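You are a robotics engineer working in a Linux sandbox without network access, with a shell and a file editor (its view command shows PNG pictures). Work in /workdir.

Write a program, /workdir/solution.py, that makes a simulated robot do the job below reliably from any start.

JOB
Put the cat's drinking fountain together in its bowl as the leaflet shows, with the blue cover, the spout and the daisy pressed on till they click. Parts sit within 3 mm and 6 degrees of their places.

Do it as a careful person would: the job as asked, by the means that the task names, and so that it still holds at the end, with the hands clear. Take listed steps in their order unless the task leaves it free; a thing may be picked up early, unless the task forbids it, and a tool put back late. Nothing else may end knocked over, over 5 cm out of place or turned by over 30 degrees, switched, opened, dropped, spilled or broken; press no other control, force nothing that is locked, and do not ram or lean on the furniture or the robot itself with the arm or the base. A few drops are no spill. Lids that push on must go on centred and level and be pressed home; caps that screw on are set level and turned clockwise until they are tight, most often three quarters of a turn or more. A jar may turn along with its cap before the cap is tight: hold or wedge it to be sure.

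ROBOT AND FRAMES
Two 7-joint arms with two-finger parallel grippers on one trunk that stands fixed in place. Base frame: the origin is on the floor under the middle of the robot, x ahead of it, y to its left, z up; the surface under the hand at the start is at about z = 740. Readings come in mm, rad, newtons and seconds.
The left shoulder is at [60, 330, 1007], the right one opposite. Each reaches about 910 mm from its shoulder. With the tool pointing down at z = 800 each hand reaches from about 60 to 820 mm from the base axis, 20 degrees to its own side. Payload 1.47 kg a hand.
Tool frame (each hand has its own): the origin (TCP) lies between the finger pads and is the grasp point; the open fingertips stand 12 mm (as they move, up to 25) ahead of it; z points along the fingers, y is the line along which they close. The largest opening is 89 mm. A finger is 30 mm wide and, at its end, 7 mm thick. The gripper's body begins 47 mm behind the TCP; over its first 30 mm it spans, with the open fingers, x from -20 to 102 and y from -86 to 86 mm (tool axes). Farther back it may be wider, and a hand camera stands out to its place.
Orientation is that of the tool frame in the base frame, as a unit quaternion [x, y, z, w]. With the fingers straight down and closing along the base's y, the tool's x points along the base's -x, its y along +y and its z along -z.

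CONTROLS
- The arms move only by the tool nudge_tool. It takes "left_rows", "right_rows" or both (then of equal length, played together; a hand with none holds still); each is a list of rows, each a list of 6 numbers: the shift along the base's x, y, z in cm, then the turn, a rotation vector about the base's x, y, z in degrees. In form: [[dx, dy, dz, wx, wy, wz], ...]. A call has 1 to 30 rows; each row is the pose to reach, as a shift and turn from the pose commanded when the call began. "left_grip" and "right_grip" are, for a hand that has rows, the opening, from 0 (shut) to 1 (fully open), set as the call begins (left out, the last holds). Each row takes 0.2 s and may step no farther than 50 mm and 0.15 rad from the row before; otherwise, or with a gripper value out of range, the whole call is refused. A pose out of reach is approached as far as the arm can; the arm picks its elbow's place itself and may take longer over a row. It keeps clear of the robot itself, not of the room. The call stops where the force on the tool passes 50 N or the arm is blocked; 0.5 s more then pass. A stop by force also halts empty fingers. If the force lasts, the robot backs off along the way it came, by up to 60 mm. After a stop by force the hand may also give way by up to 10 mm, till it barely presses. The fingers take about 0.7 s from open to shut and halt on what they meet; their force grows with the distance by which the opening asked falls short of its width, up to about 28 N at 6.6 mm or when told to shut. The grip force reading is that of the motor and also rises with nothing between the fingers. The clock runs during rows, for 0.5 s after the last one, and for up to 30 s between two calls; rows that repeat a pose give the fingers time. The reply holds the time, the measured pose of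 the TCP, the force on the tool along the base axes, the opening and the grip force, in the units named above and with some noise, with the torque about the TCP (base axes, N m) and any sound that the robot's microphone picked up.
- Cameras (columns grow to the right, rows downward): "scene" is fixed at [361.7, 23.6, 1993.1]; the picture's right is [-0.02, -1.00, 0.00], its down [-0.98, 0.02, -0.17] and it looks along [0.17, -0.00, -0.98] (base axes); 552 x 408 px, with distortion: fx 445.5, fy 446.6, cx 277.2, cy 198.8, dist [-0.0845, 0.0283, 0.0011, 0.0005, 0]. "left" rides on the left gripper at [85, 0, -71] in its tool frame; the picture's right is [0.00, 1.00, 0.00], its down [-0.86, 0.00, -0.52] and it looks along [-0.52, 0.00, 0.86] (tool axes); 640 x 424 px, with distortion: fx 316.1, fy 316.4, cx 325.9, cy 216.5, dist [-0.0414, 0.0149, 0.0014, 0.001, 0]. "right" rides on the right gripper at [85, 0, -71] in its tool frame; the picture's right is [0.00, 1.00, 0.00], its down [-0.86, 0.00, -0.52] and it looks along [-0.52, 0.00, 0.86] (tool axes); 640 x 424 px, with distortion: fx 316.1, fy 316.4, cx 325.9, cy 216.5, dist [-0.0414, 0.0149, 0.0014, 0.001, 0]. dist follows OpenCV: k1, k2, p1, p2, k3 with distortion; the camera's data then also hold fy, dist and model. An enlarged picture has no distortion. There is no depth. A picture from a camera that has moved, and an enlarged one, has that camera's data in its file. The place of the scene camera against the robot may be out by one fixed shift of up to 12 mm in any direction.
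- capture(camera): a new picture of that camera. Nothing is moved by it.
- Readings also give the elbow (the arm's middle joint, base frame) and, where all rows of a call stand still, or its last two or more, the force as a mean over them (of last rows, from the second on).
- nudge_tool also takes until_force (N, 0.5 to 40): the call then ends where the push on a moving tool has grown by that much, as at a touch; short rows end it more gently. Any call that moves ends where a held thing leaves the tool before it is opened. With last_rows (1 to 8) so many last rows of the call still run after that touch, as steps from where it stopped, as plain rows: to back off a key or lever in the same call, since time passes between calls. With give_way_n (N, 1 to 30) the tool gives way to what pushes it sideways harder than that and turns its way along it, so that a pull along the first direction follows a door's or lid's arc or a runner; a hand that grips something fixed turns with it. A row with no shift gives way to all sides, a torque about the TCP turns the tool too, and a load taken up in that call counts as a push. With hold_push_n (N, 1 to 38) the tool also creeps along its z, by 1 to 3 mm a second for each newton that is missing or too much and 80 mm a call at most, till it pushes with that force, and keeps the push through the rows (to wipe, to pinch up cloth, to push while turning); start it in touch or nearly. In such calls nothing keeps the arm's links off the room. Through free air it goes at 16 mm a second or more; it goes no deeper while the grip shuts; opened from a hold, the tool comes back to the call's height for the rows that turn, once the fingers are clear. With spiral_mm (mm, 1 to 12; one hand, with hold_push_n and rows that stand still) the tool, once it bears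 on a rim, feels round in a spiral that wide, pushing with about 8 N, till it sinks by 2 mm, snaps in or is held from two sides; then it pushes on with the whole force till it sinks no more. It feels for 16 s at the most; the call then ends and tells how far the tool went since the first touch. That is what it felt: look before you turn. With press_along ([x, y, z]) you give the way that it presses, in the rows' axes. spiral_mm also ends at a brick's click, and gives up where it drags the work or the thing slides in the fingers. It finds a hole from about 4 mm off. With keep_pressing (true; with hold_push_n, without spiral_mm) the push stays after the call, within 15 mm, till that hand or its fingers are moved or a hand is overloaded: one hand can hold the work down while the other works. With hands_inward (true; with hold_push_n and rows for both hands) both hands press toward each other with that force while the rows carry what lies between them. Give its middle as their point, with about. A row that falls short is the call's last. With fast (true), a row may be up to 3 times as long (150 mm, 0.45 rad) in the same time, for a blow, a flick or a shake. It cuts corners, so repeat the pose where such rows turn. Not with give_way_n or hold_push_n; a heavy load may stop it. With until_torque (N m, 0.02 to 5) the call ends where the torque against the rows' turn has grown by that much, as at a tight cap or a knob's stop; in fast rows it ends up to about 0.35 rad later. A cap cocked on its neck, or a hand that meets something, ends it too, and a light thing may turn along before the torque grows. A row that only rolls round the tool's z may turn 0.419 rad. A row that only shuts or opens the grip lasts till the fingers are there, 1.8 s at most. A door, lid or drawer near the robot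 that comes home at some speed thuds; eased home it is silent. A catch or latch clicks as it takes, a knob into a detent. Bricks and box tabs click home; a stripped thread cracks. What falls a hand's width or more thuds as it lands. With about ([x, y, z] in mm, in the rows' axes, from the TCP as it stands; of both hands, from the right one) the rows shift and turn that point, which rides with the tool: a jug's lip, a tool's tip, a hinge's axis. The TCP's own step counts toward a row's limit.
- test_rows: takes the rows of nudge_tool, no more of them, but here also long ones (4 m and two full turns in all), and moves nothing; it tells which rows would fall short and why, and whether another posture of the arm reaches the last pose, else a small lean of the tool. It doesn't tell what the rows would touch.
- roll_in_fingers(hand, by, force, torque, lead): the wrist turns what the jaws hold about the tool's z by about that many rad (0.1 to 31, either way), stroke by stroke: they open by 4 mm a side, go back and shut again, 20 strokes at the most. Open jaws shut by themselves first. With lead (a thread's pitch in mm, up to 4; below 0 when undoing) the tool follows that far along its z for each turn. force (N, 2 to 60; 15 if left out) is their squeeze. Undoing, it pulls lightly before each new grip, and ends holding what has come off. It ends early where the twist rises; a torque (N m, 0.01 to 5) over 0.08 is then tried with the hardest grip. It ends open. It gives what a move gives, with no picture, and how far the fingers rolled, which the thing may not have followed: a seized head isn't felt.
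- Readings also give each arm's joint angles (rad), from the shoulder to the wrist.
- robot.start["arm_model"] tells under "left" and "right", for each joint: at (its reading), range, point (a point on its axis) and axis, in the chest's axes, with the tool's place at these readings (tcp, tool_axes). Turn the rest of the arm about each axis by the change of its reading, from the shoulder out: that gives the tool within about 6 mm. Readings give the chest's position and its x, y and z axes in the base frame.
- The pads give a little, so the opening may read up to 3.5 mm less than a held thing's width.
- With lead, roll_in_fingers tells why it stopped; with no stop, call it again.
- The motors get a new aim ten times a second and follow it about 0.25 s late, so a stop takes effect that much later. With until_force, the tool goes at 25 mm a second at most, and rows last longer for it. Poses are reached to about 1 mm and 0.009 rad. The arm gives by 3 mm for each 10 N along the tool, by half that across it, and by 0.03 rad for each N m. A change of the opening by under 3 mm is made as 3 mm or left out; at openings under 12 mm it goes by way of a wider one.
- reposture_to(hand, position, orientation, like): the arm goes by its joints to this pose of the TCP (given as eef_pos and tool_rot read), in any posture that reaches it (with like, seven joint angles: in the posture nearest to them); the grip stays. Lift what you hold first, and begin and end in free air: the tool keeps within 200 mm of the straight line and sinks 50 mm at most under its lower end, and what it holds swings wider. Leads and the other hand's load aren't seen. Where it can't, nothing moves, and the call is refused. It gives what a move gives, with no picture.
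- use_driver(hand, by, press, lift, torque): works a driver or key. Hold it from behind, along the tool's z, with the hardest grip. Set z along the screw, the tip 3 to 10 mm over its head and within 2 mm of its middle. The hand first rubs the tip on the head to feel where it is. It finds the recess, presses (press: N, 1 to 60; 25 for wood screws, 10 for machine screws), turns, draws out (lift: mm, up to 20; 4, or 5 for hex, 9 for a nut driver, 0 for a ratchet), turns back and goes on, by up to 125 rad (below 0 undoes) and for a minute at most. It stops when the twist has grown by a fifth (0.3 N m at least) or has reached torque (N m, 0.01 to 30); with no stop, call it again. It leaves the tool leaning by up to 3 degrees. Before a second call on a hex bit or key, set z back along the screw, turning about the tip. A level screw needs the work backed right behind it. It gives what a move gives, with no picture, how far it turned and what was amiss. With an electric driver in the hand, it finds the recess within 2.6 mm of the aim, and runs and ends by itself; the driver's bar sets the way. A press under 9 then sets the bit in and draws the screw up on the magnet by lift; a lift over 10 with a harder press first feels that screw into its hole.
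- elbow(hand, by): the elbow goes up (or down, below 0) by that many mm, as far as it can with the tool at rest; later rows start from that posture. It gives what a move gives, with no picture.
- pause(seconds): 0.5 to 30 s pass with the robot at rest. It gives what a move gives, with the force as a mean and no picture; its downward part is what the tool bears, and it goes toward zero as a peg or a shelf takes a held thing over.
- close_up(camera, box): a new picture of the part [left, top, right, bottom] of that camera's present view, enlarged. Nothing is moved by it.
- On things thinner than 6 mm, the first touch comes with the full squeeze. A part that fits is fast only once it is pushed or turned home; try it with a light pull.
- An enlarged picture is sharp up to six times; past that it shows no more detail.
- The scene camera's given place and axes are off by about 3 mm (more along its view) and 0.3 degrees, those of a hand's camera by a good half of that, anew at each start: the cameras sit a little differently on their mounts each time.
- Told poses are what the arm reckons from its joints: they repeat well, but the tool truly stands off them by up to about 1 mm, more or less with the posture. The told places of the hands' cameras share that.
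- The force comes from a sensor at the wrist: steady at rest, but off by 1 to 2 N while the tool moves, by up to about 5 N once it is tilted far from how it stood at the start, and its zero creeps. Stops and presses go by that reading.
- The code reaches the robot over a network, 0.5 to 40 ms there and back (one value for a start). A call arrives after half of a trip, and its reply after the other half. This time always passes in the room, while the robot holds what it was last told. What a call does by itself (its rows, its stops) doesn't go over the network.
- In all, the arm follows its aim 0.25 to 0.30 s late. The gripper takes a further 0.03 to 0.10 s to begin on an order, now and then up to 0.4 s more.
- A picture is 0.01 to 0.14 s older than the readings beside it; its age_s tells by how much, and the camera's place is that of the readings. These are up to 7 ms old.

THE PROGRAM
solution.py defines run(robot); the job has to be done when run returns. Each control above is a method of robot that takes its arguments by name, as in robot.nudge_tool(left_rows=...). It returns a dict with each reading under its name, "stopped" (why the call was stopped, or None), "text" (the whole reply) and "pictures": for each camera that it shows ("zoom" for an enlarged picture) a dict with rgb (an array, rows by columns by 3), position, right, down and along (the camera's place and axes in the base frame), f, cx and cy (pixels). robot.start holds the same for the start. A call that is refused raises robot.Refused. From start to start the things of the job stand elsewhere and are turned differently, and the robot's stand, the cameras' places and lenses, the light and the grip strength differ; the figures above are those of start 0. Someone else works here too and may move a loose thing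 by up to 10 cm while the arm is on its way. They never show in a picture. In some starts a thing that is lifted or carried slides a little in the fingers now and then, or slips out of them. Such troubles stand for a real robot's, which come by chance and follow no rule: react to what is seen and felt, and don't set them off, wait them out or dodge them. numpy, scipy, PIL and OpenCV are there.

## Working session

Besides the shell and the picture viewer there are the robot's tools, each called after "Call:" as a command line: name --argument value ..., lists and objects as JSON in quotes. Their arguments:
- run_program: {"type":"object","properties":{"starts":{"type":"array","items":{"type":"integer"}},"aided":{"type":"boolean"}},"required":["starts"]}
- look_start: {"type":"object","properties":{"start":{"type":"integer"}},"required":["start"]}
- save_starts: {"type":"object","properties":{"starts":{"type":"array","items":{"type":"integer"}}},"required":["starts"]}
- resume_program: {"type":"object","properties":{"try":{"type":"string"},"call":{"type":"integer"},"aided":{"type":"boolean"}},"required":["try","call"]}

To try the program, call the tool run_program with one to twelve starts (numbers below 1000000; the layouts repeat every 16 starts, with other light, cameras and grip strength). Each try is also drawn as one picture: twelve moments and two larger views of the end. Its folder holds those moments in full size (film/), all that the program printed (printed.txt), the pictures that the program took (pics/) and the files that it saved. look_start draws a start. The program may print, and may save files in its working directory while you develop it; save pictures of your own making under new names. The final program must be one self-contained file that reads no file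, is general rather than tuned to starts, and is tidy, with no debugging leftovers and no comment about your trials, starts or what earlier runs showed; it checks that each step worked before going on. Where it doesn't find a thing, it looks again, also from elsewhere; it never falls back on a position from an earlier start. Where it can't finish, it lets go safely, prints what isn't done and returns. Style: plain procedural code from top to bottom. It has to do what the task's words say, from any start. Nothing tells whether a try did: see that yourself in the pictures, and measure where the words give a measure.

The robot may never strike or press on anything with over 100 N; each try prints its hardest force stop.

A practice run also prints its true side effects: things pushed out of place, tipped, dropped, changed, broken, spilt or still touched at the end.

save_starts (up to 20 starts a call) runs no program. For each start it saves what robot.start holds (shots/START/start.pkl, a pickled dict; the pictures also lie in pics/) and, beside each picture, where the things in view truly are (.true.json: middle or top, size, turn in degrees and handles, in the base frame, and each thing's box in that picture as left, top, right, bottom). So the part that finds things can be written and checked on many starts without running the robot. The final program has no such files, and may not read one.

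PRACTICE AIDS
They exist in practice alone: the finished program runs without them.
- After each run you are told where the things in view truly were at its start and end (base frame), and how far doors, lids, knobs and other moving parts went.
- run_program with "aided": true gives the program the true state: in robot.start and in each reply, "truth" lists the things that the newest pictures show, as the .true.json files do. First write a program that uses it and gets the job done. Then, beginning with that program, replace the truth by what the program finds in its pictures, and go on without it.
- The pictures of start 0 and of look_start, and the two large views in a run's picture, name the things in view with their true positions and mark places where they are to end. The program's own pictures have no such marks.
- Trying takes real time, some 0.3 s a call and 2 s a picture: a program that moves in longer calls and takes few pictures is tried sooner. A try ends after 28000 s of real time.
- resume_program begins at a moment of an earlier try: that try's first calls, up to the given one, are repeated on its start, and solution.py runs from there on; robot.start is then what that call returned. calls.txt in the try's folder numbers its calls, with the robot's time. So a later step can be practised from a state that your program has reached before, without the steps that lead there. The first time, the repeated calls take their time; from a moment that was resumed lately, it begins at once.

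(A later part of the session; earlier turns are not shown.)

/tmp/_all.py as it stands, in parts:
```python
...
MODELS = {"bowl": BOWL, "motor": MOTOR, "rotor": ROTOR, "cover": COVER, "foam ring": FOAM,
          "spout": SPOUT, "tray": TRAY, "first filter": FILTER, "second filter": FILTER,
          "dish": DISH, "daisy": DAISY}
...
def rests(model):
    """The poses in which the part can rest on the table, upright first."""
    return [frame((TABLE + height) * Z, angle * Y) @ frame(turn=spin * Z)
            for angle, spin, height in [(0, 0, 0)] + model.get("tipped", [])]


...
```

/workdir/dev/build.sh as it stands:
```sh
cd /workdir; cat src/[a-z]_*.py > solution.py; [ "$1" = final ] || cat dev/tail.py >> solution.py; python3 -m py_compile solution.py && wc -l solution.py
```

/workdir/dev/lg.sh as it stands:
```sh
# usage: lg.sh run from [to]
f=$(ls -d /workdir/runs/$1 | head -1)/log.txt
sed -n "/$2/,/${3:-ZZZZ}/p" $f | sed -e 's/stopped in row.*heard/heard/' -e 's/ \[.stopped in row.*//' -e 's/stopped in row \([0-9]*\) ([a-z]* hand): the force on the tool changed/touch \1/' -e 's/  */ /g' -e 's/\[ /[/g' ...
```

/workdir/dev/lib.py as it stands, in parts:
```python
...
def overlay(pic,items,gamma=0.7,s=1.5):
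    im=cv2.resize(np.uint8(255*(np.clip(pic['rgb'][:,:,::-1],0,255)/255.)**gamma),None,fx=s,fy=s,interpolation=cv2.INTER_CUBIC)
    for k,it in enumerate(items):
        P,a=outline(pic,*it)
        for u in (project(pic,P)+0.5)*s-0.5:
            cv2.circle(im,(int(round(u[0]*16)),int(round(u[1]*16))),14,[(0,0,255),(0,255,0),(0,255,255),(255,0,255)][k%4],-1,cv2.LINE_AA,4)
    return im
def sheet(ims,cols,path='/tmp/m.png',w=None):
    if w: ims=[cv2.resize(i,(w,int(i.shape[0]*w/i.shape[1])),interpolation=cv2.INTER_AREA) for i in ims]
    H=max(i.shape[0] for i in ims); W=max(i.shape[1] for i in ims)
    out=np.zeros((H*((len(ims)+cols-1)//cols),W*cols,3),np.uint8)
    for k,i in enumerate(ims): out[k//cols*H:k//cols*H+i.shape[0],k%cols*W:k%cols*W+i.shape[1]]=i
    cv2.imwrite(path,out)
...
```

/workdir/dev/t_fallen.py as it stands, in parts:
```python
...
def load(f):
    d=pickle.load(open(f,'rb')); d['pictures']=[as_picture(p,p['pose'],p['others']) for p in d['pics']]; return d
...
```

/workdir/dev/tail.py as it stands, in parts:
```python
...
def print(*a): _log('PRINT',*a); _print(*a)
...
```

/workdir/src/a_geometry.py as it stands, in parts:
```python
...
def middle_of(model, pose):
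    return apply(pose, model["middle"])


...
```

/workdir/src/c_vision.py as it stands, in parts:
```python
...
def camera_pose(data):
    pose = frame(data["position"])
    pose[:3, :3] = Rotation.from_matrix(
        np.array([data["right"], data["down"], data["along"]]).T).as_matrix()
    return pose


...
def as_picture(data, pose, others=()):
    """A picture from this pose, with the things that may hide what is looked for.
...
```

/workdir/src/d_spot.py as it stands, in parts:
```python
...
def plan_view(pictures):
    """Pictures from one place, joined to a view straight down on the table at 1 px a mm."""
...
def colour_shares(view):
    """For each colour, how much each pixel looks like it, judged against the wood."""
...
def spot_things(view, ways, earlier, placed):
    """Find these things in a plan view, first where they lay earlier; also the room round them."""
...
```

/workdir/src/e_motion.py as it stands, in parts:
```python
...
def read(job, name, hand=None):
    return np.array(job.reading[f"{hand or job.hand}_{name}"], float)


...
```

Call:
run_program --starts '[2000,2001,2002,2003,2004,2005,2006,2007]' --aided false

```text
start 2000: the program ran to its end; ended at 880 s after 511 calls; force stops 0; side effects: none; picture: runs/035_start2000/film.png
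truly, at the start (base frame, mm): cordless pump motor middle [555.0, 206.0, 756.0], turned 174.0 degrees; pump rotor middle [425.0, -96.0, 753.0], turned -178.0 degrees; foam ring middle [462.0, 99.0, 749.0], turned -107.0 degrees; filter tray middle [768.0, 250.0, 753.0], turned 12.0 degrees; carbon filter middle [575.0, 386.0, 752.0], turned 163.0 degrees; carbon filter middle [486.0, -357.0, 752.0], turned -124.0 degrees; drinking dish middle [839.0, -380.0, 748.0], turned 30.0 degrees; rotor cover middle [490.0, -96.0, 753.0], turned 33.0 degrees; riser spout middle [569.0, -146.0, 779.0], turned -101.0 degrees; plastic daisy middle [836.0, -29.0, 754.0], turned 122.0 degrees; fountain bowl middle [630.0, 0.0, 785.0], turned -90.0 degrees
truly, at the end (base frame, mm): cordless pump motor middle [629.0, 0.0, 764.0], turned 90.0 degrees; pump rotor middle [630.0, -1.0, 775.0], turned -148.0 degrees; foam ring middle [629.0, 0.0, 787.0], turned -107.0 degrees; filter tray middle [630.0, -1.0, 813.0], turned 90.0 degrees; carbon filter middle [629.0, 41.0, 815.0], turned 91.0 degrees; drinking dish middle [629.0, 0.0, 838.0], turned 32.0 degrees; rotor cover middle [629.0, 0.0, 792.0], turned 19.0 degrees; riser spout middle [629.0, 0.0, 832.0], turned -86.0 degrees; plastic daisy middle [629.0, 0.0, 875.0], turned 90.0 degrees
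Setback: the dish slipped out of the fingers.
Setback: the daisy doesn't sit in the fingers as it should.
Setback: the daisy is no longer where it was.
The fountain is together.

start 2001: the program ran to its end; ended at 1044 s after 513 calls; force stops 0; side effects: none; picture: runs/035_start2001/film.png
truly, at the start (base frame, mm): cordless pump motor middle [435.0, -12.0, 756.0], turned -124.0 degrees; pump rotor middle [570.0, 207.0, 753.0], turned -173.0 degrees; foam ring middle [465.0, -128.0, 749.0], turned 32.0 degrees; filter tray middle [732.0, 308.0, 753.0], turned -95.0 degrees; carbon filter middle [368.0, 253.0, 752.0], turned -97.0 degrees; carbon filter middle [506.0, -360.0, 752.0], turned 146.0 degrees; drinking dish middle [752.0, -349.0, 748.0], turned 91.0 degrees; rotor cover middle [814.0, -72.0, 753.0], turned -102.0 degrees; riser spout middle [751.0, -51.0, 779.0], turned -56.0 degrees; plastic daisy middle [707.0, 162.0, 754.0], turned -147.0 degrees; fountain bowl middle [630.0, 0.0, 785.0], turned -90.0 degrees
truly, at the end (base frame, mm): cordless pump motor middle [630.0, -1.0, 765.0], turned -90.0 degrees; pump rotor middle [629.0, -1.0, 775.0], turned 148.0 degrees; foam ring middle [630.0, -2.0, 787.0], turned 17.0 degrees; filter tray middle [630.0, -1.0, 813.0], turned -88.0 degrees; carbon filter middle [628.0, 41.0, 815.0], turned 92.0 degrees; drinking dish middle [630.0, -3.0, 838.0], turned 138.0 degrees; plastic daisy middle [630.0, -3.0, 876.0], turned -148.0 degrees
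The fountain is together.

start 2002: the program ran to its end; ended at 963 s after 279 calls; force stops 0; side effects: none; picture: runs/035_start2002/film.png
truly, at the start (base frame, mm): cordless pump motor middle [478.0, -19.0, 756.0], turned -91.0 degrees; pump rotor middle [800.0, 94.0, 753.0], turned -105.0 degrees; foam ring middle [486.0, -134.0, 749.0], turned 83.0 degrees; filter tray middle [795.0, 249.0, 753.0], turned -12.0 degrees; carbon filter middle [534.0, 219.0, 752.0], turned -46.0 degrees; carbon filter middle [398.0, -314.0, 752.0], turned -95.0 degrees; drinking dish middle [701.0, -494.0, 748.0], turned -106.0 degrees; rotor cover middle [769.0, 14.0, 753.0], turned -177.0 degrees; riser spout middle [540.0, -222.0, 779.0], turned -115.0 degrees; plastic daisy middle [619.0, -284.0, 754.0], turned 73.0 degrees; fountain bowl middle [630.0, -50.0, 785.0], turned -90.0 degrees
truly, at the end (base frame, mm): cordless pump motor middle [478.0, -19.0, 756.0], turned -91.0 degrees; pump rotor middle [800.0, 94.0, 753.0], turned -105.0 degrees; foam ring middle [486.0, -134.0, 749.0], turned 83.0 degrees; filter tray middle [795.0, 249.0, 753.0], turned -12.0 degrees; carbon filter middle [534.0, 219.0, 752.0], turned -46.0 degrees; carbon filter middle [398.0, -314.0, 752.0], turned -95.0 degrees; drinking dish middle [701.0, -494.0, 748.0], turned -106.0 degrees; rotor cover middle [769.0, 14.0, 753.0], turned -177.0 degrees; riser spout middle [478.0, -199.0, 748.0], turned -142.0 degrees; plastic daisy middle [619.0, -284.0, 754.0], turned 73.0 degrees
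Setback: the motor is no longer where it was.
Setback: the motor is no longer where it was.
Setback: the motor is no longer where it was.
Setback: the hand met something on its way.
Setback: the motor is no longer where it was.
Setback: the motor is no longer where it was.
Setback: the motor is no longer where it was.
Setback: the hand met something on its way.
Setback: the motor is no longer where it was.
Setback: the motor is no longer where it was.
Setback: the motor is no longer where it was.
Setback: the motor is no longer where it was.
Setback: the motor is no longer where it was.
Setback: the hand met something on its way.
Giving up: the motor didn't get into its place.
Not done: the motor is not in place; the rotor is not in place; the cover is not in place; the foam ring is not in place; the spout is not in place; the tray is not in place; the first filter is not in place; the second filter is not in place; the dish is not in place; the daisy is not in place.

start 2003: the program ran to its end; ended at 957 s after 560 calls; force stops 0; side effects: none; picture: runs/035_start2003/film.png
truly, at the start (base frame, mm): cordless pump motor middle [724.0, 83.0, 756.0], turned 92.0 degrees; pump rotor middle [582.0, 83.0, 753.0], turned -11.0 degrees; foam ring middle [451.0, 99.0, 749.0], turned -78.0 degrees; filter tray middle [846.0, 248.0, 753.0], turned -95.0 degrees; carbon filter middle [498.0, 232.0, 752.0], turned 93.0 degrees; carbon filter middle [387.0, -248.0, 752.0], turned -104.0 degrees; drinking dish middle [740.0, -508.0, 748.0], turned 83.0 degrees; rotor cover middle [473.0, -122.0, 753.0], turned -15.0 degrees; riser spout middle [657.0, -228.0, 779.0], turned -115.0 degrees; plastic daisy middle [774.0, -64.0, 754.0], turned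 112.0 degrees; fountain bowl middle [630.0, -100.0, 785.0], turned -90.0 degrees
truly, at the end (base frame, mm): cordless pump motor middle [629.0, -99.0, 764.0], turned 90.0 degrees; pump rotor middle [629.0, -100.0, 775.0], turned -39.0 degrees; foam ring middle [630.0, -99.0, 787.0], turned -123.0 degrees; filter tray middle [629.0, -99.0, 813.0], turned -90.0 degrees; carbon filter middle [629.0, -58.0, 815.0], turned 90.0 degrees; carbon filter middle [629.0, -142.0, 815.0], turned -90.0 degrees; drinking dish middle [630.0, -99.0, 838.0], turned 98.0 degrees; rotor cover middle [629.0, -99.0, 792.0], turned -30.0 degrees; riser spout middle [629.0, -99.0, 832.0], turned -41.0 degrees; plastic daisy middle [629.0, -99.0, 875.0], turned 90.0 degrees
Setback: the second filter sits askew.
Setback: the dish slipped out of the fingers.
Setback: the dish slipped out of the fingers.
The fountain is together.

start 2004: the program ran to its end; ended at 774 s after 460 calls; force stops 0; side effects: none; picture: runs/035_start2004/film.png
truly, at the start (base frame, mm): cordless pump motor middle [734.0, 254.0, 756.0], turned 92.0 degrees; pump rotor middle [409.0, 125.0, 753.0], turned -124.0 degrees; foam ring middle [374.0, -136.0, 749.0], turned 86.0 degrees; filter tray middle [735.0, 455.0, 753.0], turned -118.0 degrees; carbon filter middle [520.0, 307.0, 752.0], turned 153.0 degrees; carbon filter middle [473.0, -307.0, 752.0], turned 60.0 degrees; drinking dish middle [769.0, -248.0, 748.0], turned 64.0 degrees; rotor cover middle [470.0, 121.0, 753.0], turned -130.0 degrees; riser spout middle [568.0, -74.0, 779.0], turned -117.0 degrees; plastic daisy middle [435.0, -28.0, 754.0], turned -57.0 degrees; fountain bowl middle [630.0, 100.0,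 785.0], turned -90.0 degrees
truly, at the end (base frame, mm): cordless pump motor middle [629.0, 100.0, 764.0], turned 90.0 degrees; filter tray middle [630.0, 100.0, 813.0], turned -89.0 degrees; carbon filter middle [629.0, 142.0, 815.0], turned 91.0 degrees; drinking dish middle [629.0, 99.0, 838.0], turned 95.0 degrees; rotor cover middle [629.0, 100.0, 792.0], turned -115.0 degrees; plastic daisy middle [629.0, 100.0, 875.0], turned -29.0 degrees
Setback: the foam ring is no longer where it was.
The fountain is together.

start 2005: the program ran to its end; ended at 811 s after 468 calls; force stops 0; side effects: none; picture: runs/035_start2005/film.png
truly, at the start (base frame, mm): cordless pump motor middle [608.0, 270.0, 756.0], turned -58.0 degrees; pump rotor middle [777.0, 176.0, 753.0], turned -129.0 degrees; foam ring middle [462.0, 102.0, 749.0], turned 110.0 degrees; filter tray middle [749.0, 474.0, 753.0], turned 1.0 degrees; carbon filter middle [407.0, 215.0, 752.0], turned -84.0 degrees; carbon filter middle [572.0, -231.0, 752.0], turned 22.0 degrees; drinking dish middle [788.0, -247.0, 748.0], turned 17.0 degrees; rotor cover middle [565.0, 457.0, 753.0], turned -37.0 degrees; riser spout middle [556.0, -38.0, 779.0], turned -101.0 degrees; plastic daisy middle [431.0, -55.0, 754.0], turned 44.0 degrees; fountain bowl middle [630.0, 100.0, 785.0], turned -90.0 degrees
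truly, at the end (base frame, mm): cordless pump motor middle [631.0, 100.0, 764.0], turned -90.0 degrees; pump rotor middle [630.0, 99.0, 775.0], turned -141.0 degrees; foam ring middle [630.0, 100.0, 787.0], turned 155.0 degrees; filter tray middle [630.0, 100.0, 813.0], turned -91.0 degrees; carbon filter middle [630.0, 58.0, 815.0], turned -91.0 degrees; carbon filter middle [629.0, 142.0, 815.0], turned 89.0 degrees; drinking dish middle [631.0, 99.0, 838.0], turned 46.0 degrees; rotor cover middle [631.0, 100.0, 792.0], turned -61.0 degrees; riser spout middle [631.0, 100.0, 832.0], turned -87.0 degrees; plastic daisy middle [631.0, 100.0, 875.0], turned 89.0 degrees
The fountain is together.

start 2006: the program ran to its end; ended at 781 s after 467 calls; force stops 0; side effects: none; picture: runs/035_start2006/film.png
truly, at the start (base frame, mm): cordless pump motor middle [721.0, 116.0, 756.0], turned 43.0 degrees; pump rotor middle [546.0, 85.0, 753.0], turned -147.0 degrees; foam ring middle [811.0, -45.0, 749.0], turned -117.0 degrees; filter tray middle [768.0, 337.0, 753.0], turned 115.0 degrees; carbon filter middle [433.0, -10.0, 752.0], turned 173.0 degrees; carbon filter middle [527.0, -347.0, 752.0], turned -28.0 degrees; drinking dish middle [745.0, -379.0, 748.0], turned 61.0 degrees; rotor cover middle [476.0, 342.0, 753.0], turned -38.0 degrees; riser spout middle [594.0, -195.0, 779.0], turned -65.0 degrees; plastic daisy middle [464.0, -206.0, 754.0], turned 109.0 degrees; fountain bowl middle [630.0, -50.0, 785.0], turned -90.0 degrees
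truly, at the end (base frame, mm): cordless pump motor middle [629.0, -49.0, 764.0], turned 90.0 degrees; pump rotor middle [630.0, -49.0, 775.0], turned -152.0 degrees; foam ring middle [629.0, -48.0, 787.0], turned -117.0 degrees; filter tray middle [630.0, -51.0, 813.0], turned 90.0 degrees; carbon filter middle [631.0, -92.0, 815.0], turned -90.0 degrees; carbon filter middle [629.0, -8.0, 815.0], turned 90.0 degrees; drinking dish middle [630.0, -48.0, 838.0], turned 77.0 degrees; rotor cover middle [629.0, -49.0, 792.0], turned -83.0 degrees; riser spout middle [629.0, -49.0, 832.0], turned -49.0 degrees; plastic daisy middle [629.0, -49.0, 875.0], turned 91.0 degrees
The fountain is together.

start 2007: the program ran to its end; ended at 760 s after 446 calls; force stops 0; side effects: none; picture: runs/035_start2007/film.png
truly, at the start (base frame, mm): cordless pump motor middle [439.0, -53.0, 756.0], turned 65.0 degrees; pump rotor middle [474.0, 113.0, 753.0], turned -163.0 degrees; foam ring middle [648.0, -221.0, 749.0], turned -171.0 degrees; filter tray middle [741.0, 196.0, 753.0], turned 0.0 degrees; carbon filter middle [512.0, 343.0, 752.0], turned -177.0 degrees; carbon filter middle [449.0, -173.0, 752.0], turned 69.0 degrees; drinking dish middle [751.0, -398.0, 748.0], turned -102.0 degrees; rotor cover middle [597.0, 248.0, 753.0], turned 172.0 degrees; riser spout middle [754.0, -62.0, 779.0], turned -67.0 degrees; plastic daisy middle [816.0, -75.0, 754.0], turned -10.0 degrees; fountain bowl middle [630.0, 0.0, 785.0], turned -90.0 degrees
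truly, at the end (base frame, mm): cordless pump motor middle [629.0, 0.0, 764.0], turned 90.0 degrees; pump rotor middle [630.0, -1.0, 775.0], turned -148.0 degrees; foam ring middle [629.0, 0.0, 787.0], turned 175.0 degrees; filter tray middle [630.0, 0.0, 813.0], turned 91.0 degrees; carbon filter middle [629.0, 42.0, 815.0], turned 91.0 degrees; carbon filter middle [631.0, -42.0, 815.0], turned -89.0 degrees; drinking dish middle [630.0, 0.0, 838.0], turned -71.0 degrees; rotor cover middle [629.0, 0.0, 792.0], turned 159.0 degrees; riser spout middle [629.0, 0.0, 832.0], turned -21.0 degrees; plastic daisy middle [629.0, 0.0, 875.0], turned -30.0 degrees
The fountain is together.
```

View /workdir/runs/035_start2002/film.png

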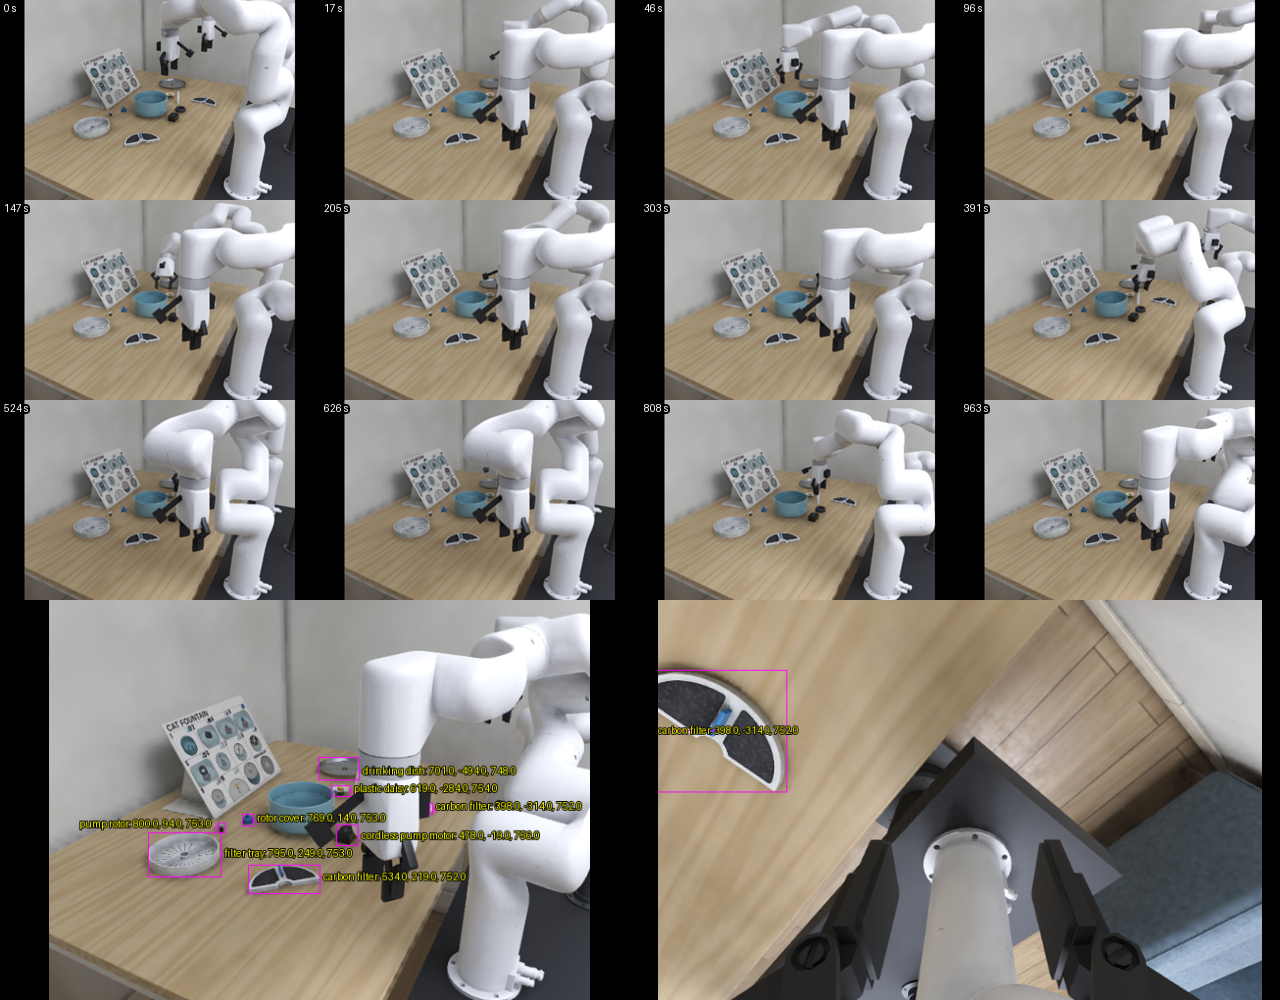

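```bash
cd /workdir && sh dev/build.sh; ls runs/035_start2002/pics | grep png | head -40 | tr '\n' ' '
```

```text
1796 solution.py
000_left.png 000_right.png 000_scene.png 005_zoom.png 012_zoom.png 015_zoom.png 016_zoom.png 017_zoom.png 018_zoom.png 019_zoom.png 020_zoom.png 024_zoom.png 027_zoom.png 028_zoom.png 029_zoom.png 030_zoom.png 031_zoom.png 032_zoom.png 036_zoom.png 040_zoom.png 044_zoom.png 048_zoom.png 049_zoom.png 050_zoom.png 051_zoom.png 052_zoom.png 053_zoom.png 057_zoom.png 061_zoom.png 065_zoom.png 069_zoom.png 070_zoom.png 071_zoom.png 072_zoom.png 073_zoom.png 074_zoom.png 078_zoom.png 081_zoom.png 085_zoom.png 087_zoom.png 
```

Call:
run_program --starts '[2002,2001,2003]' --aided true

```text
start 2002: the program ran to its end; ended at 3630 s after 870 calls; force stops 0; side effects: none; picture: runs/036_start2002/film.png
truly, at the start (base frame, mm): cordless pump motor middle [478.0, -19.0, 756.0], turned -91.0 degrees; pump rotor middle [800.0, 94.0, 753.0], turned -105.0 degrees; foam ring middle [486.0, -134.0, 749.0], turned 83.0 degrees; filter tray middle [795.0, 249.0, 753.0], turned -12.0 degrees; carbon filter middle [534.0, 219.0, 752.0], turned -46.0 degrees; carbon filter middle [398.0, -314.0, 752.0], turned -95.0 degrees; drinking dish middle [701.0, -494.0, 748.0], turned -106.0 degrees; rotor cover middle [769.0, 14.0, 753.0], turned -177.0 degrees; riser spout middle [540.0, -222.0, 779.0], turned -115.0 degrees; plastic daisy middle [619.0, -284.0, 754.0], turned 73.0 degrees; fountain bowl middle [630.0, -50.0, 785.0], turned -90.0 degrees
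truly, at the end (base frame, mm): cordless pump motor middle [630.0, -49.0, 764.0], turned -90.0 degrees; pump rotor middle [631.0, -49.0, 775.0], turned -88.0 degrees; foam ring middle [486.0, -134.0, 749.0], turned 83.0 degrees; filter tray middle [795.0, 249.0, 753.0], turned -12.0 degrees; carbon filter middle [534.0, 219.0, 752.0], turned -46.0 degrees; carbon filter middle [398.0, -314.0, 752.0], turned -95.0 degrees; drinking dish middle [701.0, -494.0, 748.0], turned -106.0 degrees; rotor cover middle [769.0, 14.0, 753.0], turned -177.0 degrees; riser spout middle [540.0, -222.0, 779.0], turned -115.0 degrees; plastic daisy middle [619.0, -284.0, 754.0], turned 73.0 degrees
Setback: the motor is no longer where it was.
Setback: the motor is no longer where it was.
Setback: the motor is no longer where it was.
Setback: the motor is no longer where it was.
Setback: the motor is no longer where it was.
Setback: the cover can't be taken where it seems to lie.
Setback: the cover is no longer where it was.
Setback: the cover can't be taken where it seems to lie.
Setback: the cover is no longer where it was.
Setback: the cover can't be taken where it seems to lie.
Setback: the cover is no longer where it was.
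Setback: the cover can't be taken where it seems to lie.
Setback: the cover is no longer where it was.
Setback: the cover can't be taken where it seems to lie.
Setback: the cover is no longer where it was.
Setback: the cover can't be taken where it seems to lie.
Setback: the cover is no longer where it was.
Setback: the cover can't be taken where it seems to lie.
Setback: the cover is no longer where it was.
Giving up: the cover didn't get into its place.
Not done: the cover is not in place; the foam ring is not in place; the spout is not in place; the tray is not in place; the first filter is not in place; the second filter is not in place; the dish is not in place; the daisy is not in place.

start 2001: the program ran to its end; ended at 1086 s after 544 calls; force stops 0; side effects: none; picture: runs/036_start2001/film.png
truly, at the start (base frame, mm): cordless pump motor middle [435.0, -12.0, 756.0], turned -124.0 degrees; pump rotor middle [570.0, 207.0, 753.0], turned -173.0 degrees; foam ring middle [465.0, -128.0, 749.0], turned 32.0 degrees; filter tray middle [732.0, 308.0, 753.0], turned -95.0 degrees; carbon filter middle [368.0, 253.0, 752.0], turned -97.0 degrees; carbon filter middle [506.0, -360.0, 752.0], turned 146.0 degrees; drinking dish middle [752.0, -349.0, 748.0], turned 91.0 degrees; rotor cover middle [814.0, -72.0, 753.0], turned -102.0 degrees; riser spout middle [751.0, -51.0, 779.0], turned -56.0 degrees; plastic daisy middle [707.0, 162.0, 754.0], turned -147.0 degrees; fountain bowl middle [630.0, 0.0, 785.0], turned -90.0 degrees
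truly, at the end (base frame, mm): cordless pump motor middle [629.0, 1.0, 764.0], turned -90.0 degrees; pump rotor middle [629.0, 2.0, 775.0], turned 145.0 degrees; foam ring middle [629.0, 1.0, 787.0], turned 15.0 degrees; filter tray middle [630.0, 1.0, 813.0], turned -88.0 degrees; carbon filter middle [629.0, 43.0, 815.0], turned 92.0 degrees; drinking dish middle [629.0, 1.0, 838.0], turned 123.0 degrees; plastic daisy middle [629.0, 1.0, 875.0], turned -147.0 degrees
Setback: the daisy sits askew.
The fountain is together.

start 2003: the program ran to its end; ended at 790 s after 459 calls; force stops 0; side effects: none; picture: runs/036_start2003/film.png
truly, at the start (base frame, mm): cordless pump motor middle [724.0, 83.0, 756.0], turned 92.0 degrees; pump rotor middle [582.0, 83.0, 753.0], turned -11.0 degrees; foam ring middle [451.0, 99.0, 749.0], turned -78.0 degrees; filter tray middle [846.0, 248.0, 753.0], turned -95.0 degrees; carbon filter middle [498.0, 232.0, 752.0], turned 93.0 degrees; carbon filter middle [387.0, -248.0, 752.0], turned -104.0 degrees; drinking dish middle [740.0, -508.0, 748.0], turned 83.0 degrees; rotor cover middle [473.0, -122.0, 753.0], turned -15.0 degrees; riser spout middle [657.0, -228.0, 779.0], turned -115.0 degrees; plastic daisy middle [774.0, -64.0, 754.0], turned 112.0 degrees; fountain bowl middle [630.0, -100.0, 785.0], turned -90.0 degrees
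truly, at the end (base frame, mm): cordless pump motor middle [629.0, -100.0, 764.0], turned 90.0 degrees; pump rotor middle [630.0, -99.0, 775.0], turned -32.0 degrees; foam ring middle [629.0, -100.0, 787.0], turned -123.0 degrees; filter tray middle [630.0, -99.0, 813.0], turned -90.0 degrees; carbon filter middle [628.0, -57.0, 815.0], turned 90.0 degrees; carbon filter middle [629.0, -142.0, 815.0], turned -90.0 degrees; drinking dish middle [629.0, -101.0, 838.0], turned 112.0 degrees; rotor cover middle [629.0, -100.0, 792.0], turned -29.0 degrees; riser spout middle [629.0, -100.0, 832.0], turned -40.0 degrees; plastic daisy middle [629.0, -100.0, 875.0], turned 89.0 degrees
The fountain is together.
```

```bash
cd /workdir && sh dev/lg.sh 036_start2002 "calibrate left" | head -14 | cut -c1-165; grep -m1 survey runs/036_start2002/log.txt; cat > dev/t_sv.py <<'EOF'
exec(open('/workdir/dev/lib.py').read())
def view_of(R,k=0):
    fs=[f for f in sorted(glob.glob(f'/workdir/runs/{R}/pics/*_zoom.json'),key=lambda f:int(f.split('/')[-1].split('_')[0])) if json.load(open(f))['position'][2]>1500][6*k:6*k+6]
    ps=[]
    for f in fs:
        j=json.load(open(f)); j['rgb']=cv2.imread(f[:-4]+'png')[:,:,::-1]; ps.append(as_picture(j,camera_pose(j)))
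    return plan_view(ps) if ps else None
PAL=np.array([[80,140,190],[0,0,0],[255,255,255],[255,80,0],[0,255,255]],float)
if __name__=='__main__':
    ims=[]
    for R in sys.argv[1:]:
        v=view_of(R); sh=colour_shares(v)
        poses,room=spot_things(v,{n:rests(m)[:1] for n,m in MODELS.items()},{},[])
        print(R,{n:middle_of(MODELS[n],P)[:2].round().tolist() for n,P in poses.items()})
        ims+=[overlay(v,[(MODELS[n],P) for n,P in poses.items()],s=1,gamma=1),np.uint8(PAL[sh.argmax(0)])]
    sheet(ims,2 if len(ims)>2 else 1,w=800 if len(ims)>2 else 1200)
EOF
python3 dev/t_sv.py 036_start2002
```

```text
 6 calibrate left [84.7 1.9 -70.6] #1 q 1.00 n 260 
 16 calibrate right [84.9 0.3 -68.8] #2 q 1.00 n 260 
 16 PART bowl call 9 real 13
 21 survey 12s bowl[637 -61.] roto[808 85.] cove[776 5.] tray[800 243.] firs[540 210.] dais[627 -298.]
 32 measure bowl #3 q 0.85 n 496 [631.1 -49.5 740.1] yaw 90.1 lean 0.1 moved [-5.9 11.3 0.1] | true d [1 0.5] z 740.0 yaw -90.0 tilt 0
 32 PART motor call 19 real 32
 38 survey 8s roto[802 96.] cove[771 16.] tray[794 254.] firs[534 222.] dais[621 -287.]
 52 fallen 143s motor round [631.1 -49.5 800 ] #4 q 0.56 n 169 #5 q 0.56 n 226 [586.2 -65.6 799.8] yaw 130.2 lean 56.6 | true d [94 -51.4] z 740.0 yaw -91.0 tilt 0
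 52 plan 11.6s motor right STAGE90 grip 2 w 60.0 68 [574.6 -80.1 823.6] beta 79 tilt 36 far 487 -> [429 -136 765.]
 86 measure motor #6 q 0.19 n 192 #7 q 0.00 n 256 #8 q 0.00 n 34 #9 q 0.00 n 36 #10 q 0.10 n 78 None moved 
 86 PRINT Setback: the motor is no longer where it was.
 86 PART motor call 35 real 226
 96 survey 11s roto[802 96.] cove[771 16.] spou[811 159.]91 tray[794 254.] firs[534 222.] dais[621 -287.]
 112 fallen 126s motor round [572 -70.4 800 ] #11 q 0.61 n 230 #12 q 0.61 n 185 [587.7 -72.9 804.9] yaw 126.9 lean 68.3 | true d [94.9 -61.7] z 740.0 yaw -91.0 tilt 
   21 survey 12s bowl[637. -61.] roto[808.  85.] cove[776.   5.] tray[800. 243.] firs[540. 210.] dais[ 627. -298.]Traceback (most recent call last):
  File "/workdir/dev/t_sv.py", line 12, in <module>
    v=view_of(R); sh=colour_shares(v)
                     ~~~~~~~~~~~~~^^^
  File "/tmp/_all.py", line 639, in colour_shares
    logs = np.log(cv2.GaussianBlur(view["rgb"], (0, 0), 0.7) + 6)
                                   ~~~~^^^^^^^
TypeError: 'NoneType' object is not subscriptable
```

View /tmp/m.png

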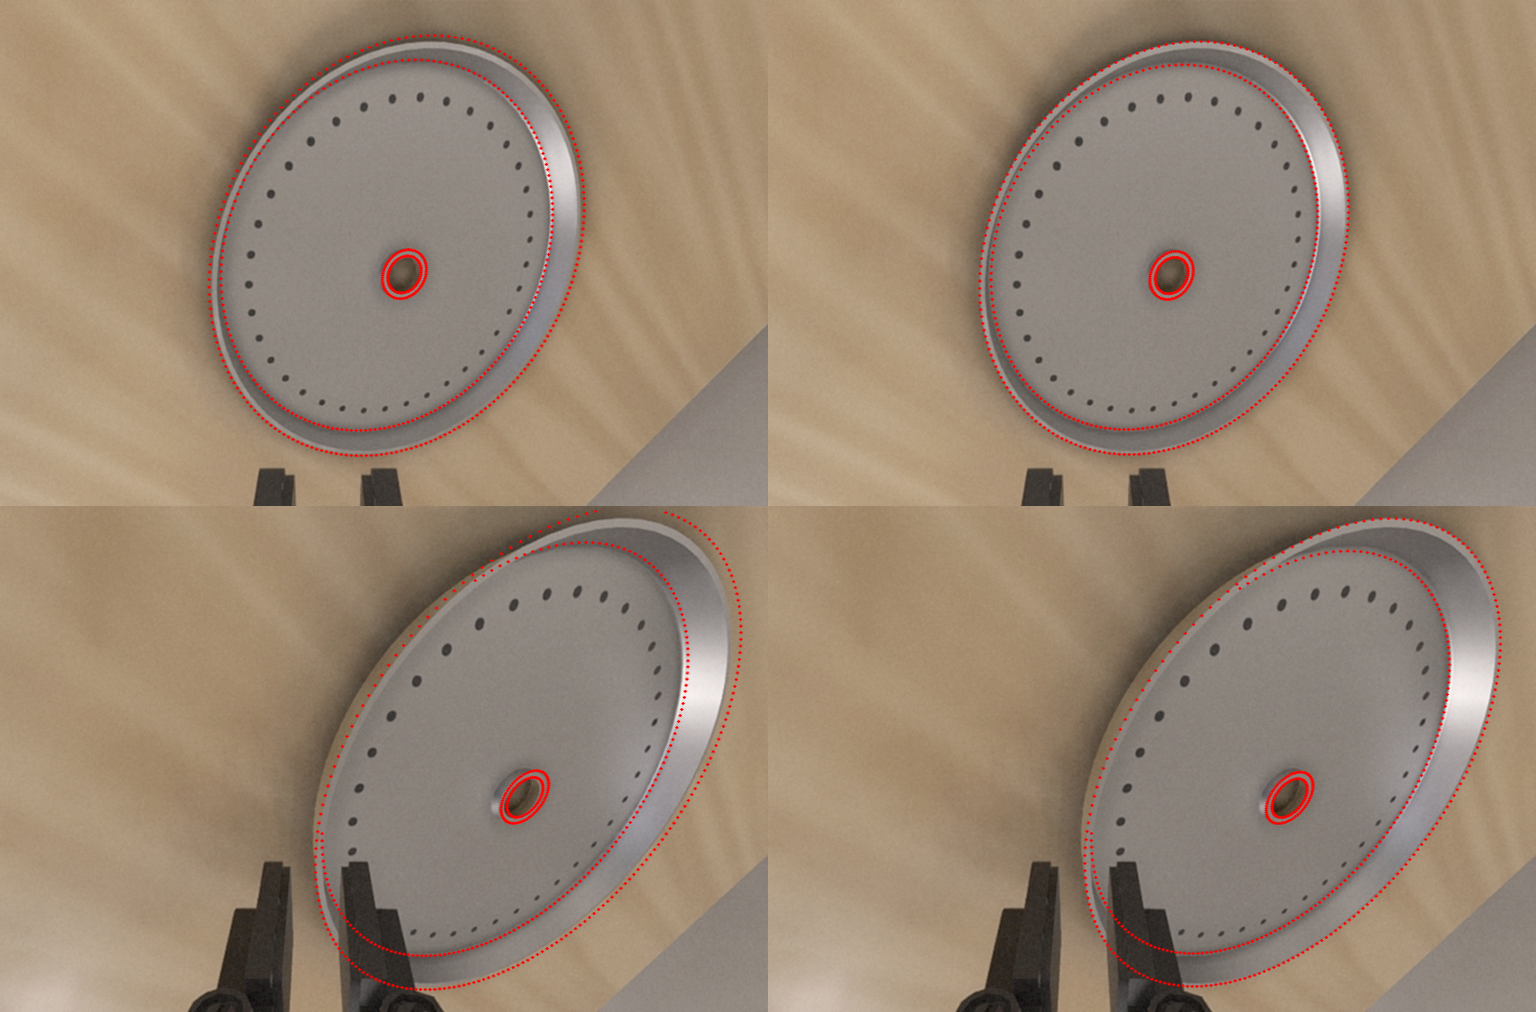

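```bash
cd /workdir && python3 - <<'EOF'
import json,glob
seen=set()
for f in sorted(glob.glob('runs/0*/pics/000_scene.json')):
    s=f.split('/')[1].split('start')[1]
    if s in seen: continue
    seen.add(s); j=json.load(open(f)); print(s,j['position'],j['along'],j['f'],end=' | ' if len(seen)%2 else '\n')
EOF
```

```text
0 [361.7, 23.6, 1993.1] [0.1723, -0.0037, -0.985] 445.5 | 4 [336.3, -241.4, 1938.4] [0.1979, 0.2146, -0.9564] 391.7
11 [403.3, -216.6, 1988.7] [0.1725, 0.1984, -0.9648] 413.1 | 7 [390.1, -324.2, 1920.3] [0.163, 0.2667, -0.9499] 452.3
1 [362.5, -176.6, 1928.6] [0.1173, 0.1696, -0.9785] 424.0 | 2 [382.3, -47.5, 1926.5] [0.1479, -0.0633, -0.987] 390.6
3 [205.6, -307.1, 1869.8] [0.3357, 0.1857, -0.9235] 415.3 | 5 [316.4, -61.9, 1960.6] [0.2248, 0.0809, -0.971] 445.6
6 [144.0, -112.4, 1896.7] [0.3634, 0.0427, -0.9307] 463.4 | 10 [226.2, -119.9, 1892.6] [0.3105, 0.1871, -0.932] 442.7
12 [271.1, 131.6, 1987.0] [0.1812, -0.0139, -0.9834] 402.6 | 13 [374.8, -235.5, 1943.6] [0.209, 0.1493, -0.9664] 444.6
14 [152.9, -187.8, 1915.3] [0.3701, 0.1906, -0.9092] 424.4 | 15 [324.0, -326.5, 1929.0] [0.1889, 0.2294, -0.9548] 425.0
8 [451.3, -218.5, 1929.3] [0.1845, 0.1101, -0.9767] 427.7 | 9 [422.5, 61.4, 1902.1] [0.1229, -0.0173, -0.9923] 387.4
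19 [323.9, 105.5, 1892.1] [0.2365, -0.1775, -0.9553] 358.5 | 22 [382.7, 60.6, 1963.8] [0.1765, -0.0656, -0.9821] 414.3
31 [341.5, -389.2, 1914.3] [0.1664, 0.2699, -0.9484] 438.8 | 42 [218.1, -155.2, 2250.5] [0.2501, 0.1612, -0.9547] 508.5
55 [152.4, 64.1, 2260.8] [0.2776, -0.0456, -0.9596] 508.5 | 100 [89.0, -6.8, 2289.6] [0.2794, 0.0431, -0.9592] 508.5
101 [382.7, 89.0, 1984.4] [0.1226, -0.0055, -0.9924] 407.1 | 102 [390.3, 215.6, 1939.5] [0.1722, -0.235, -0.9566] 396.4
103 [384.8, 90.5, 1949.9] [0.1514, -0.0537, -0.987] 393.2 | 104 [206.7, 80.1, 2231.7] [0.2735, -0.0635, -0.9598] 508.5
107 [394.4, 57.7, 2010.2] [0.1485, -0.0123, -0.9888] 419.6 | 109 [342.9, -426.3, 1897.0] [0.1621, 0.2927, -0.9424] 450.7
110 [178.1, -271.1, 2280.0] [0.2713, 0.1948, -0.9426] 508.5 | 112 [401.3, -99.4, 1998.6] [0.1979, 0.0397, -0.9794] 415.2
113 [221.9, 255.8, 2241.5] [0.2423, -0.1803, -0.9533] 508.5 | 114 [237.4, 29.8, 2247.0] [0.2242, -0.097, -0.9697] 508.5
115 [82.9, -187.8, 2212.0] [0.3414, 0.0425, -0.939] 508.5 | 120 [465.3, -252.1, 1926.2] [0.1462, 0.1371, -0.9797] 397.4
121 [419.9, -109.1, 1893.7] [0.1585, 0.0697, -0.9849] 424.5 | 122 [268.8, 504.4, 2202.3] [0.2195, -0.2772, -0.9354] 494.6
123 [349.8, -66.1, 1999.7] [0.1949, 0.0472, -0.9797] 441.8 | 2000 [350.9, -107.2, 1987.7] [0.2285, 0.0519, -0.9722] 441.3
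2001 [-110.3, 1001.5, 2235.6] [0.3525, -0.5543, -0.754] 508.5 | 2002 [13.1, 1039.0, 1364.2] [0.4196, -0.8188, -0.3918] 508.5
2003 [318.4, -81.4, 1919.4] [0.1878, -0.0331, -0.9816] 410.3 | 2004 [228.9, 333.9, 1941.7] [0.2608, -0.2818, -0.9234] 434.4
2005 [103.8, 369.7, 2250.4] [0.3231, -0.138, -0.9363] 508.5 | 2006 [399.8, -40.4, 1970.3] [0.1243, -0.005, -0.9922] 418.4
2007 [318.5, 19.1, 1944.5] [0.2027, -0.0311, -0.9787] 443.1 | 
```

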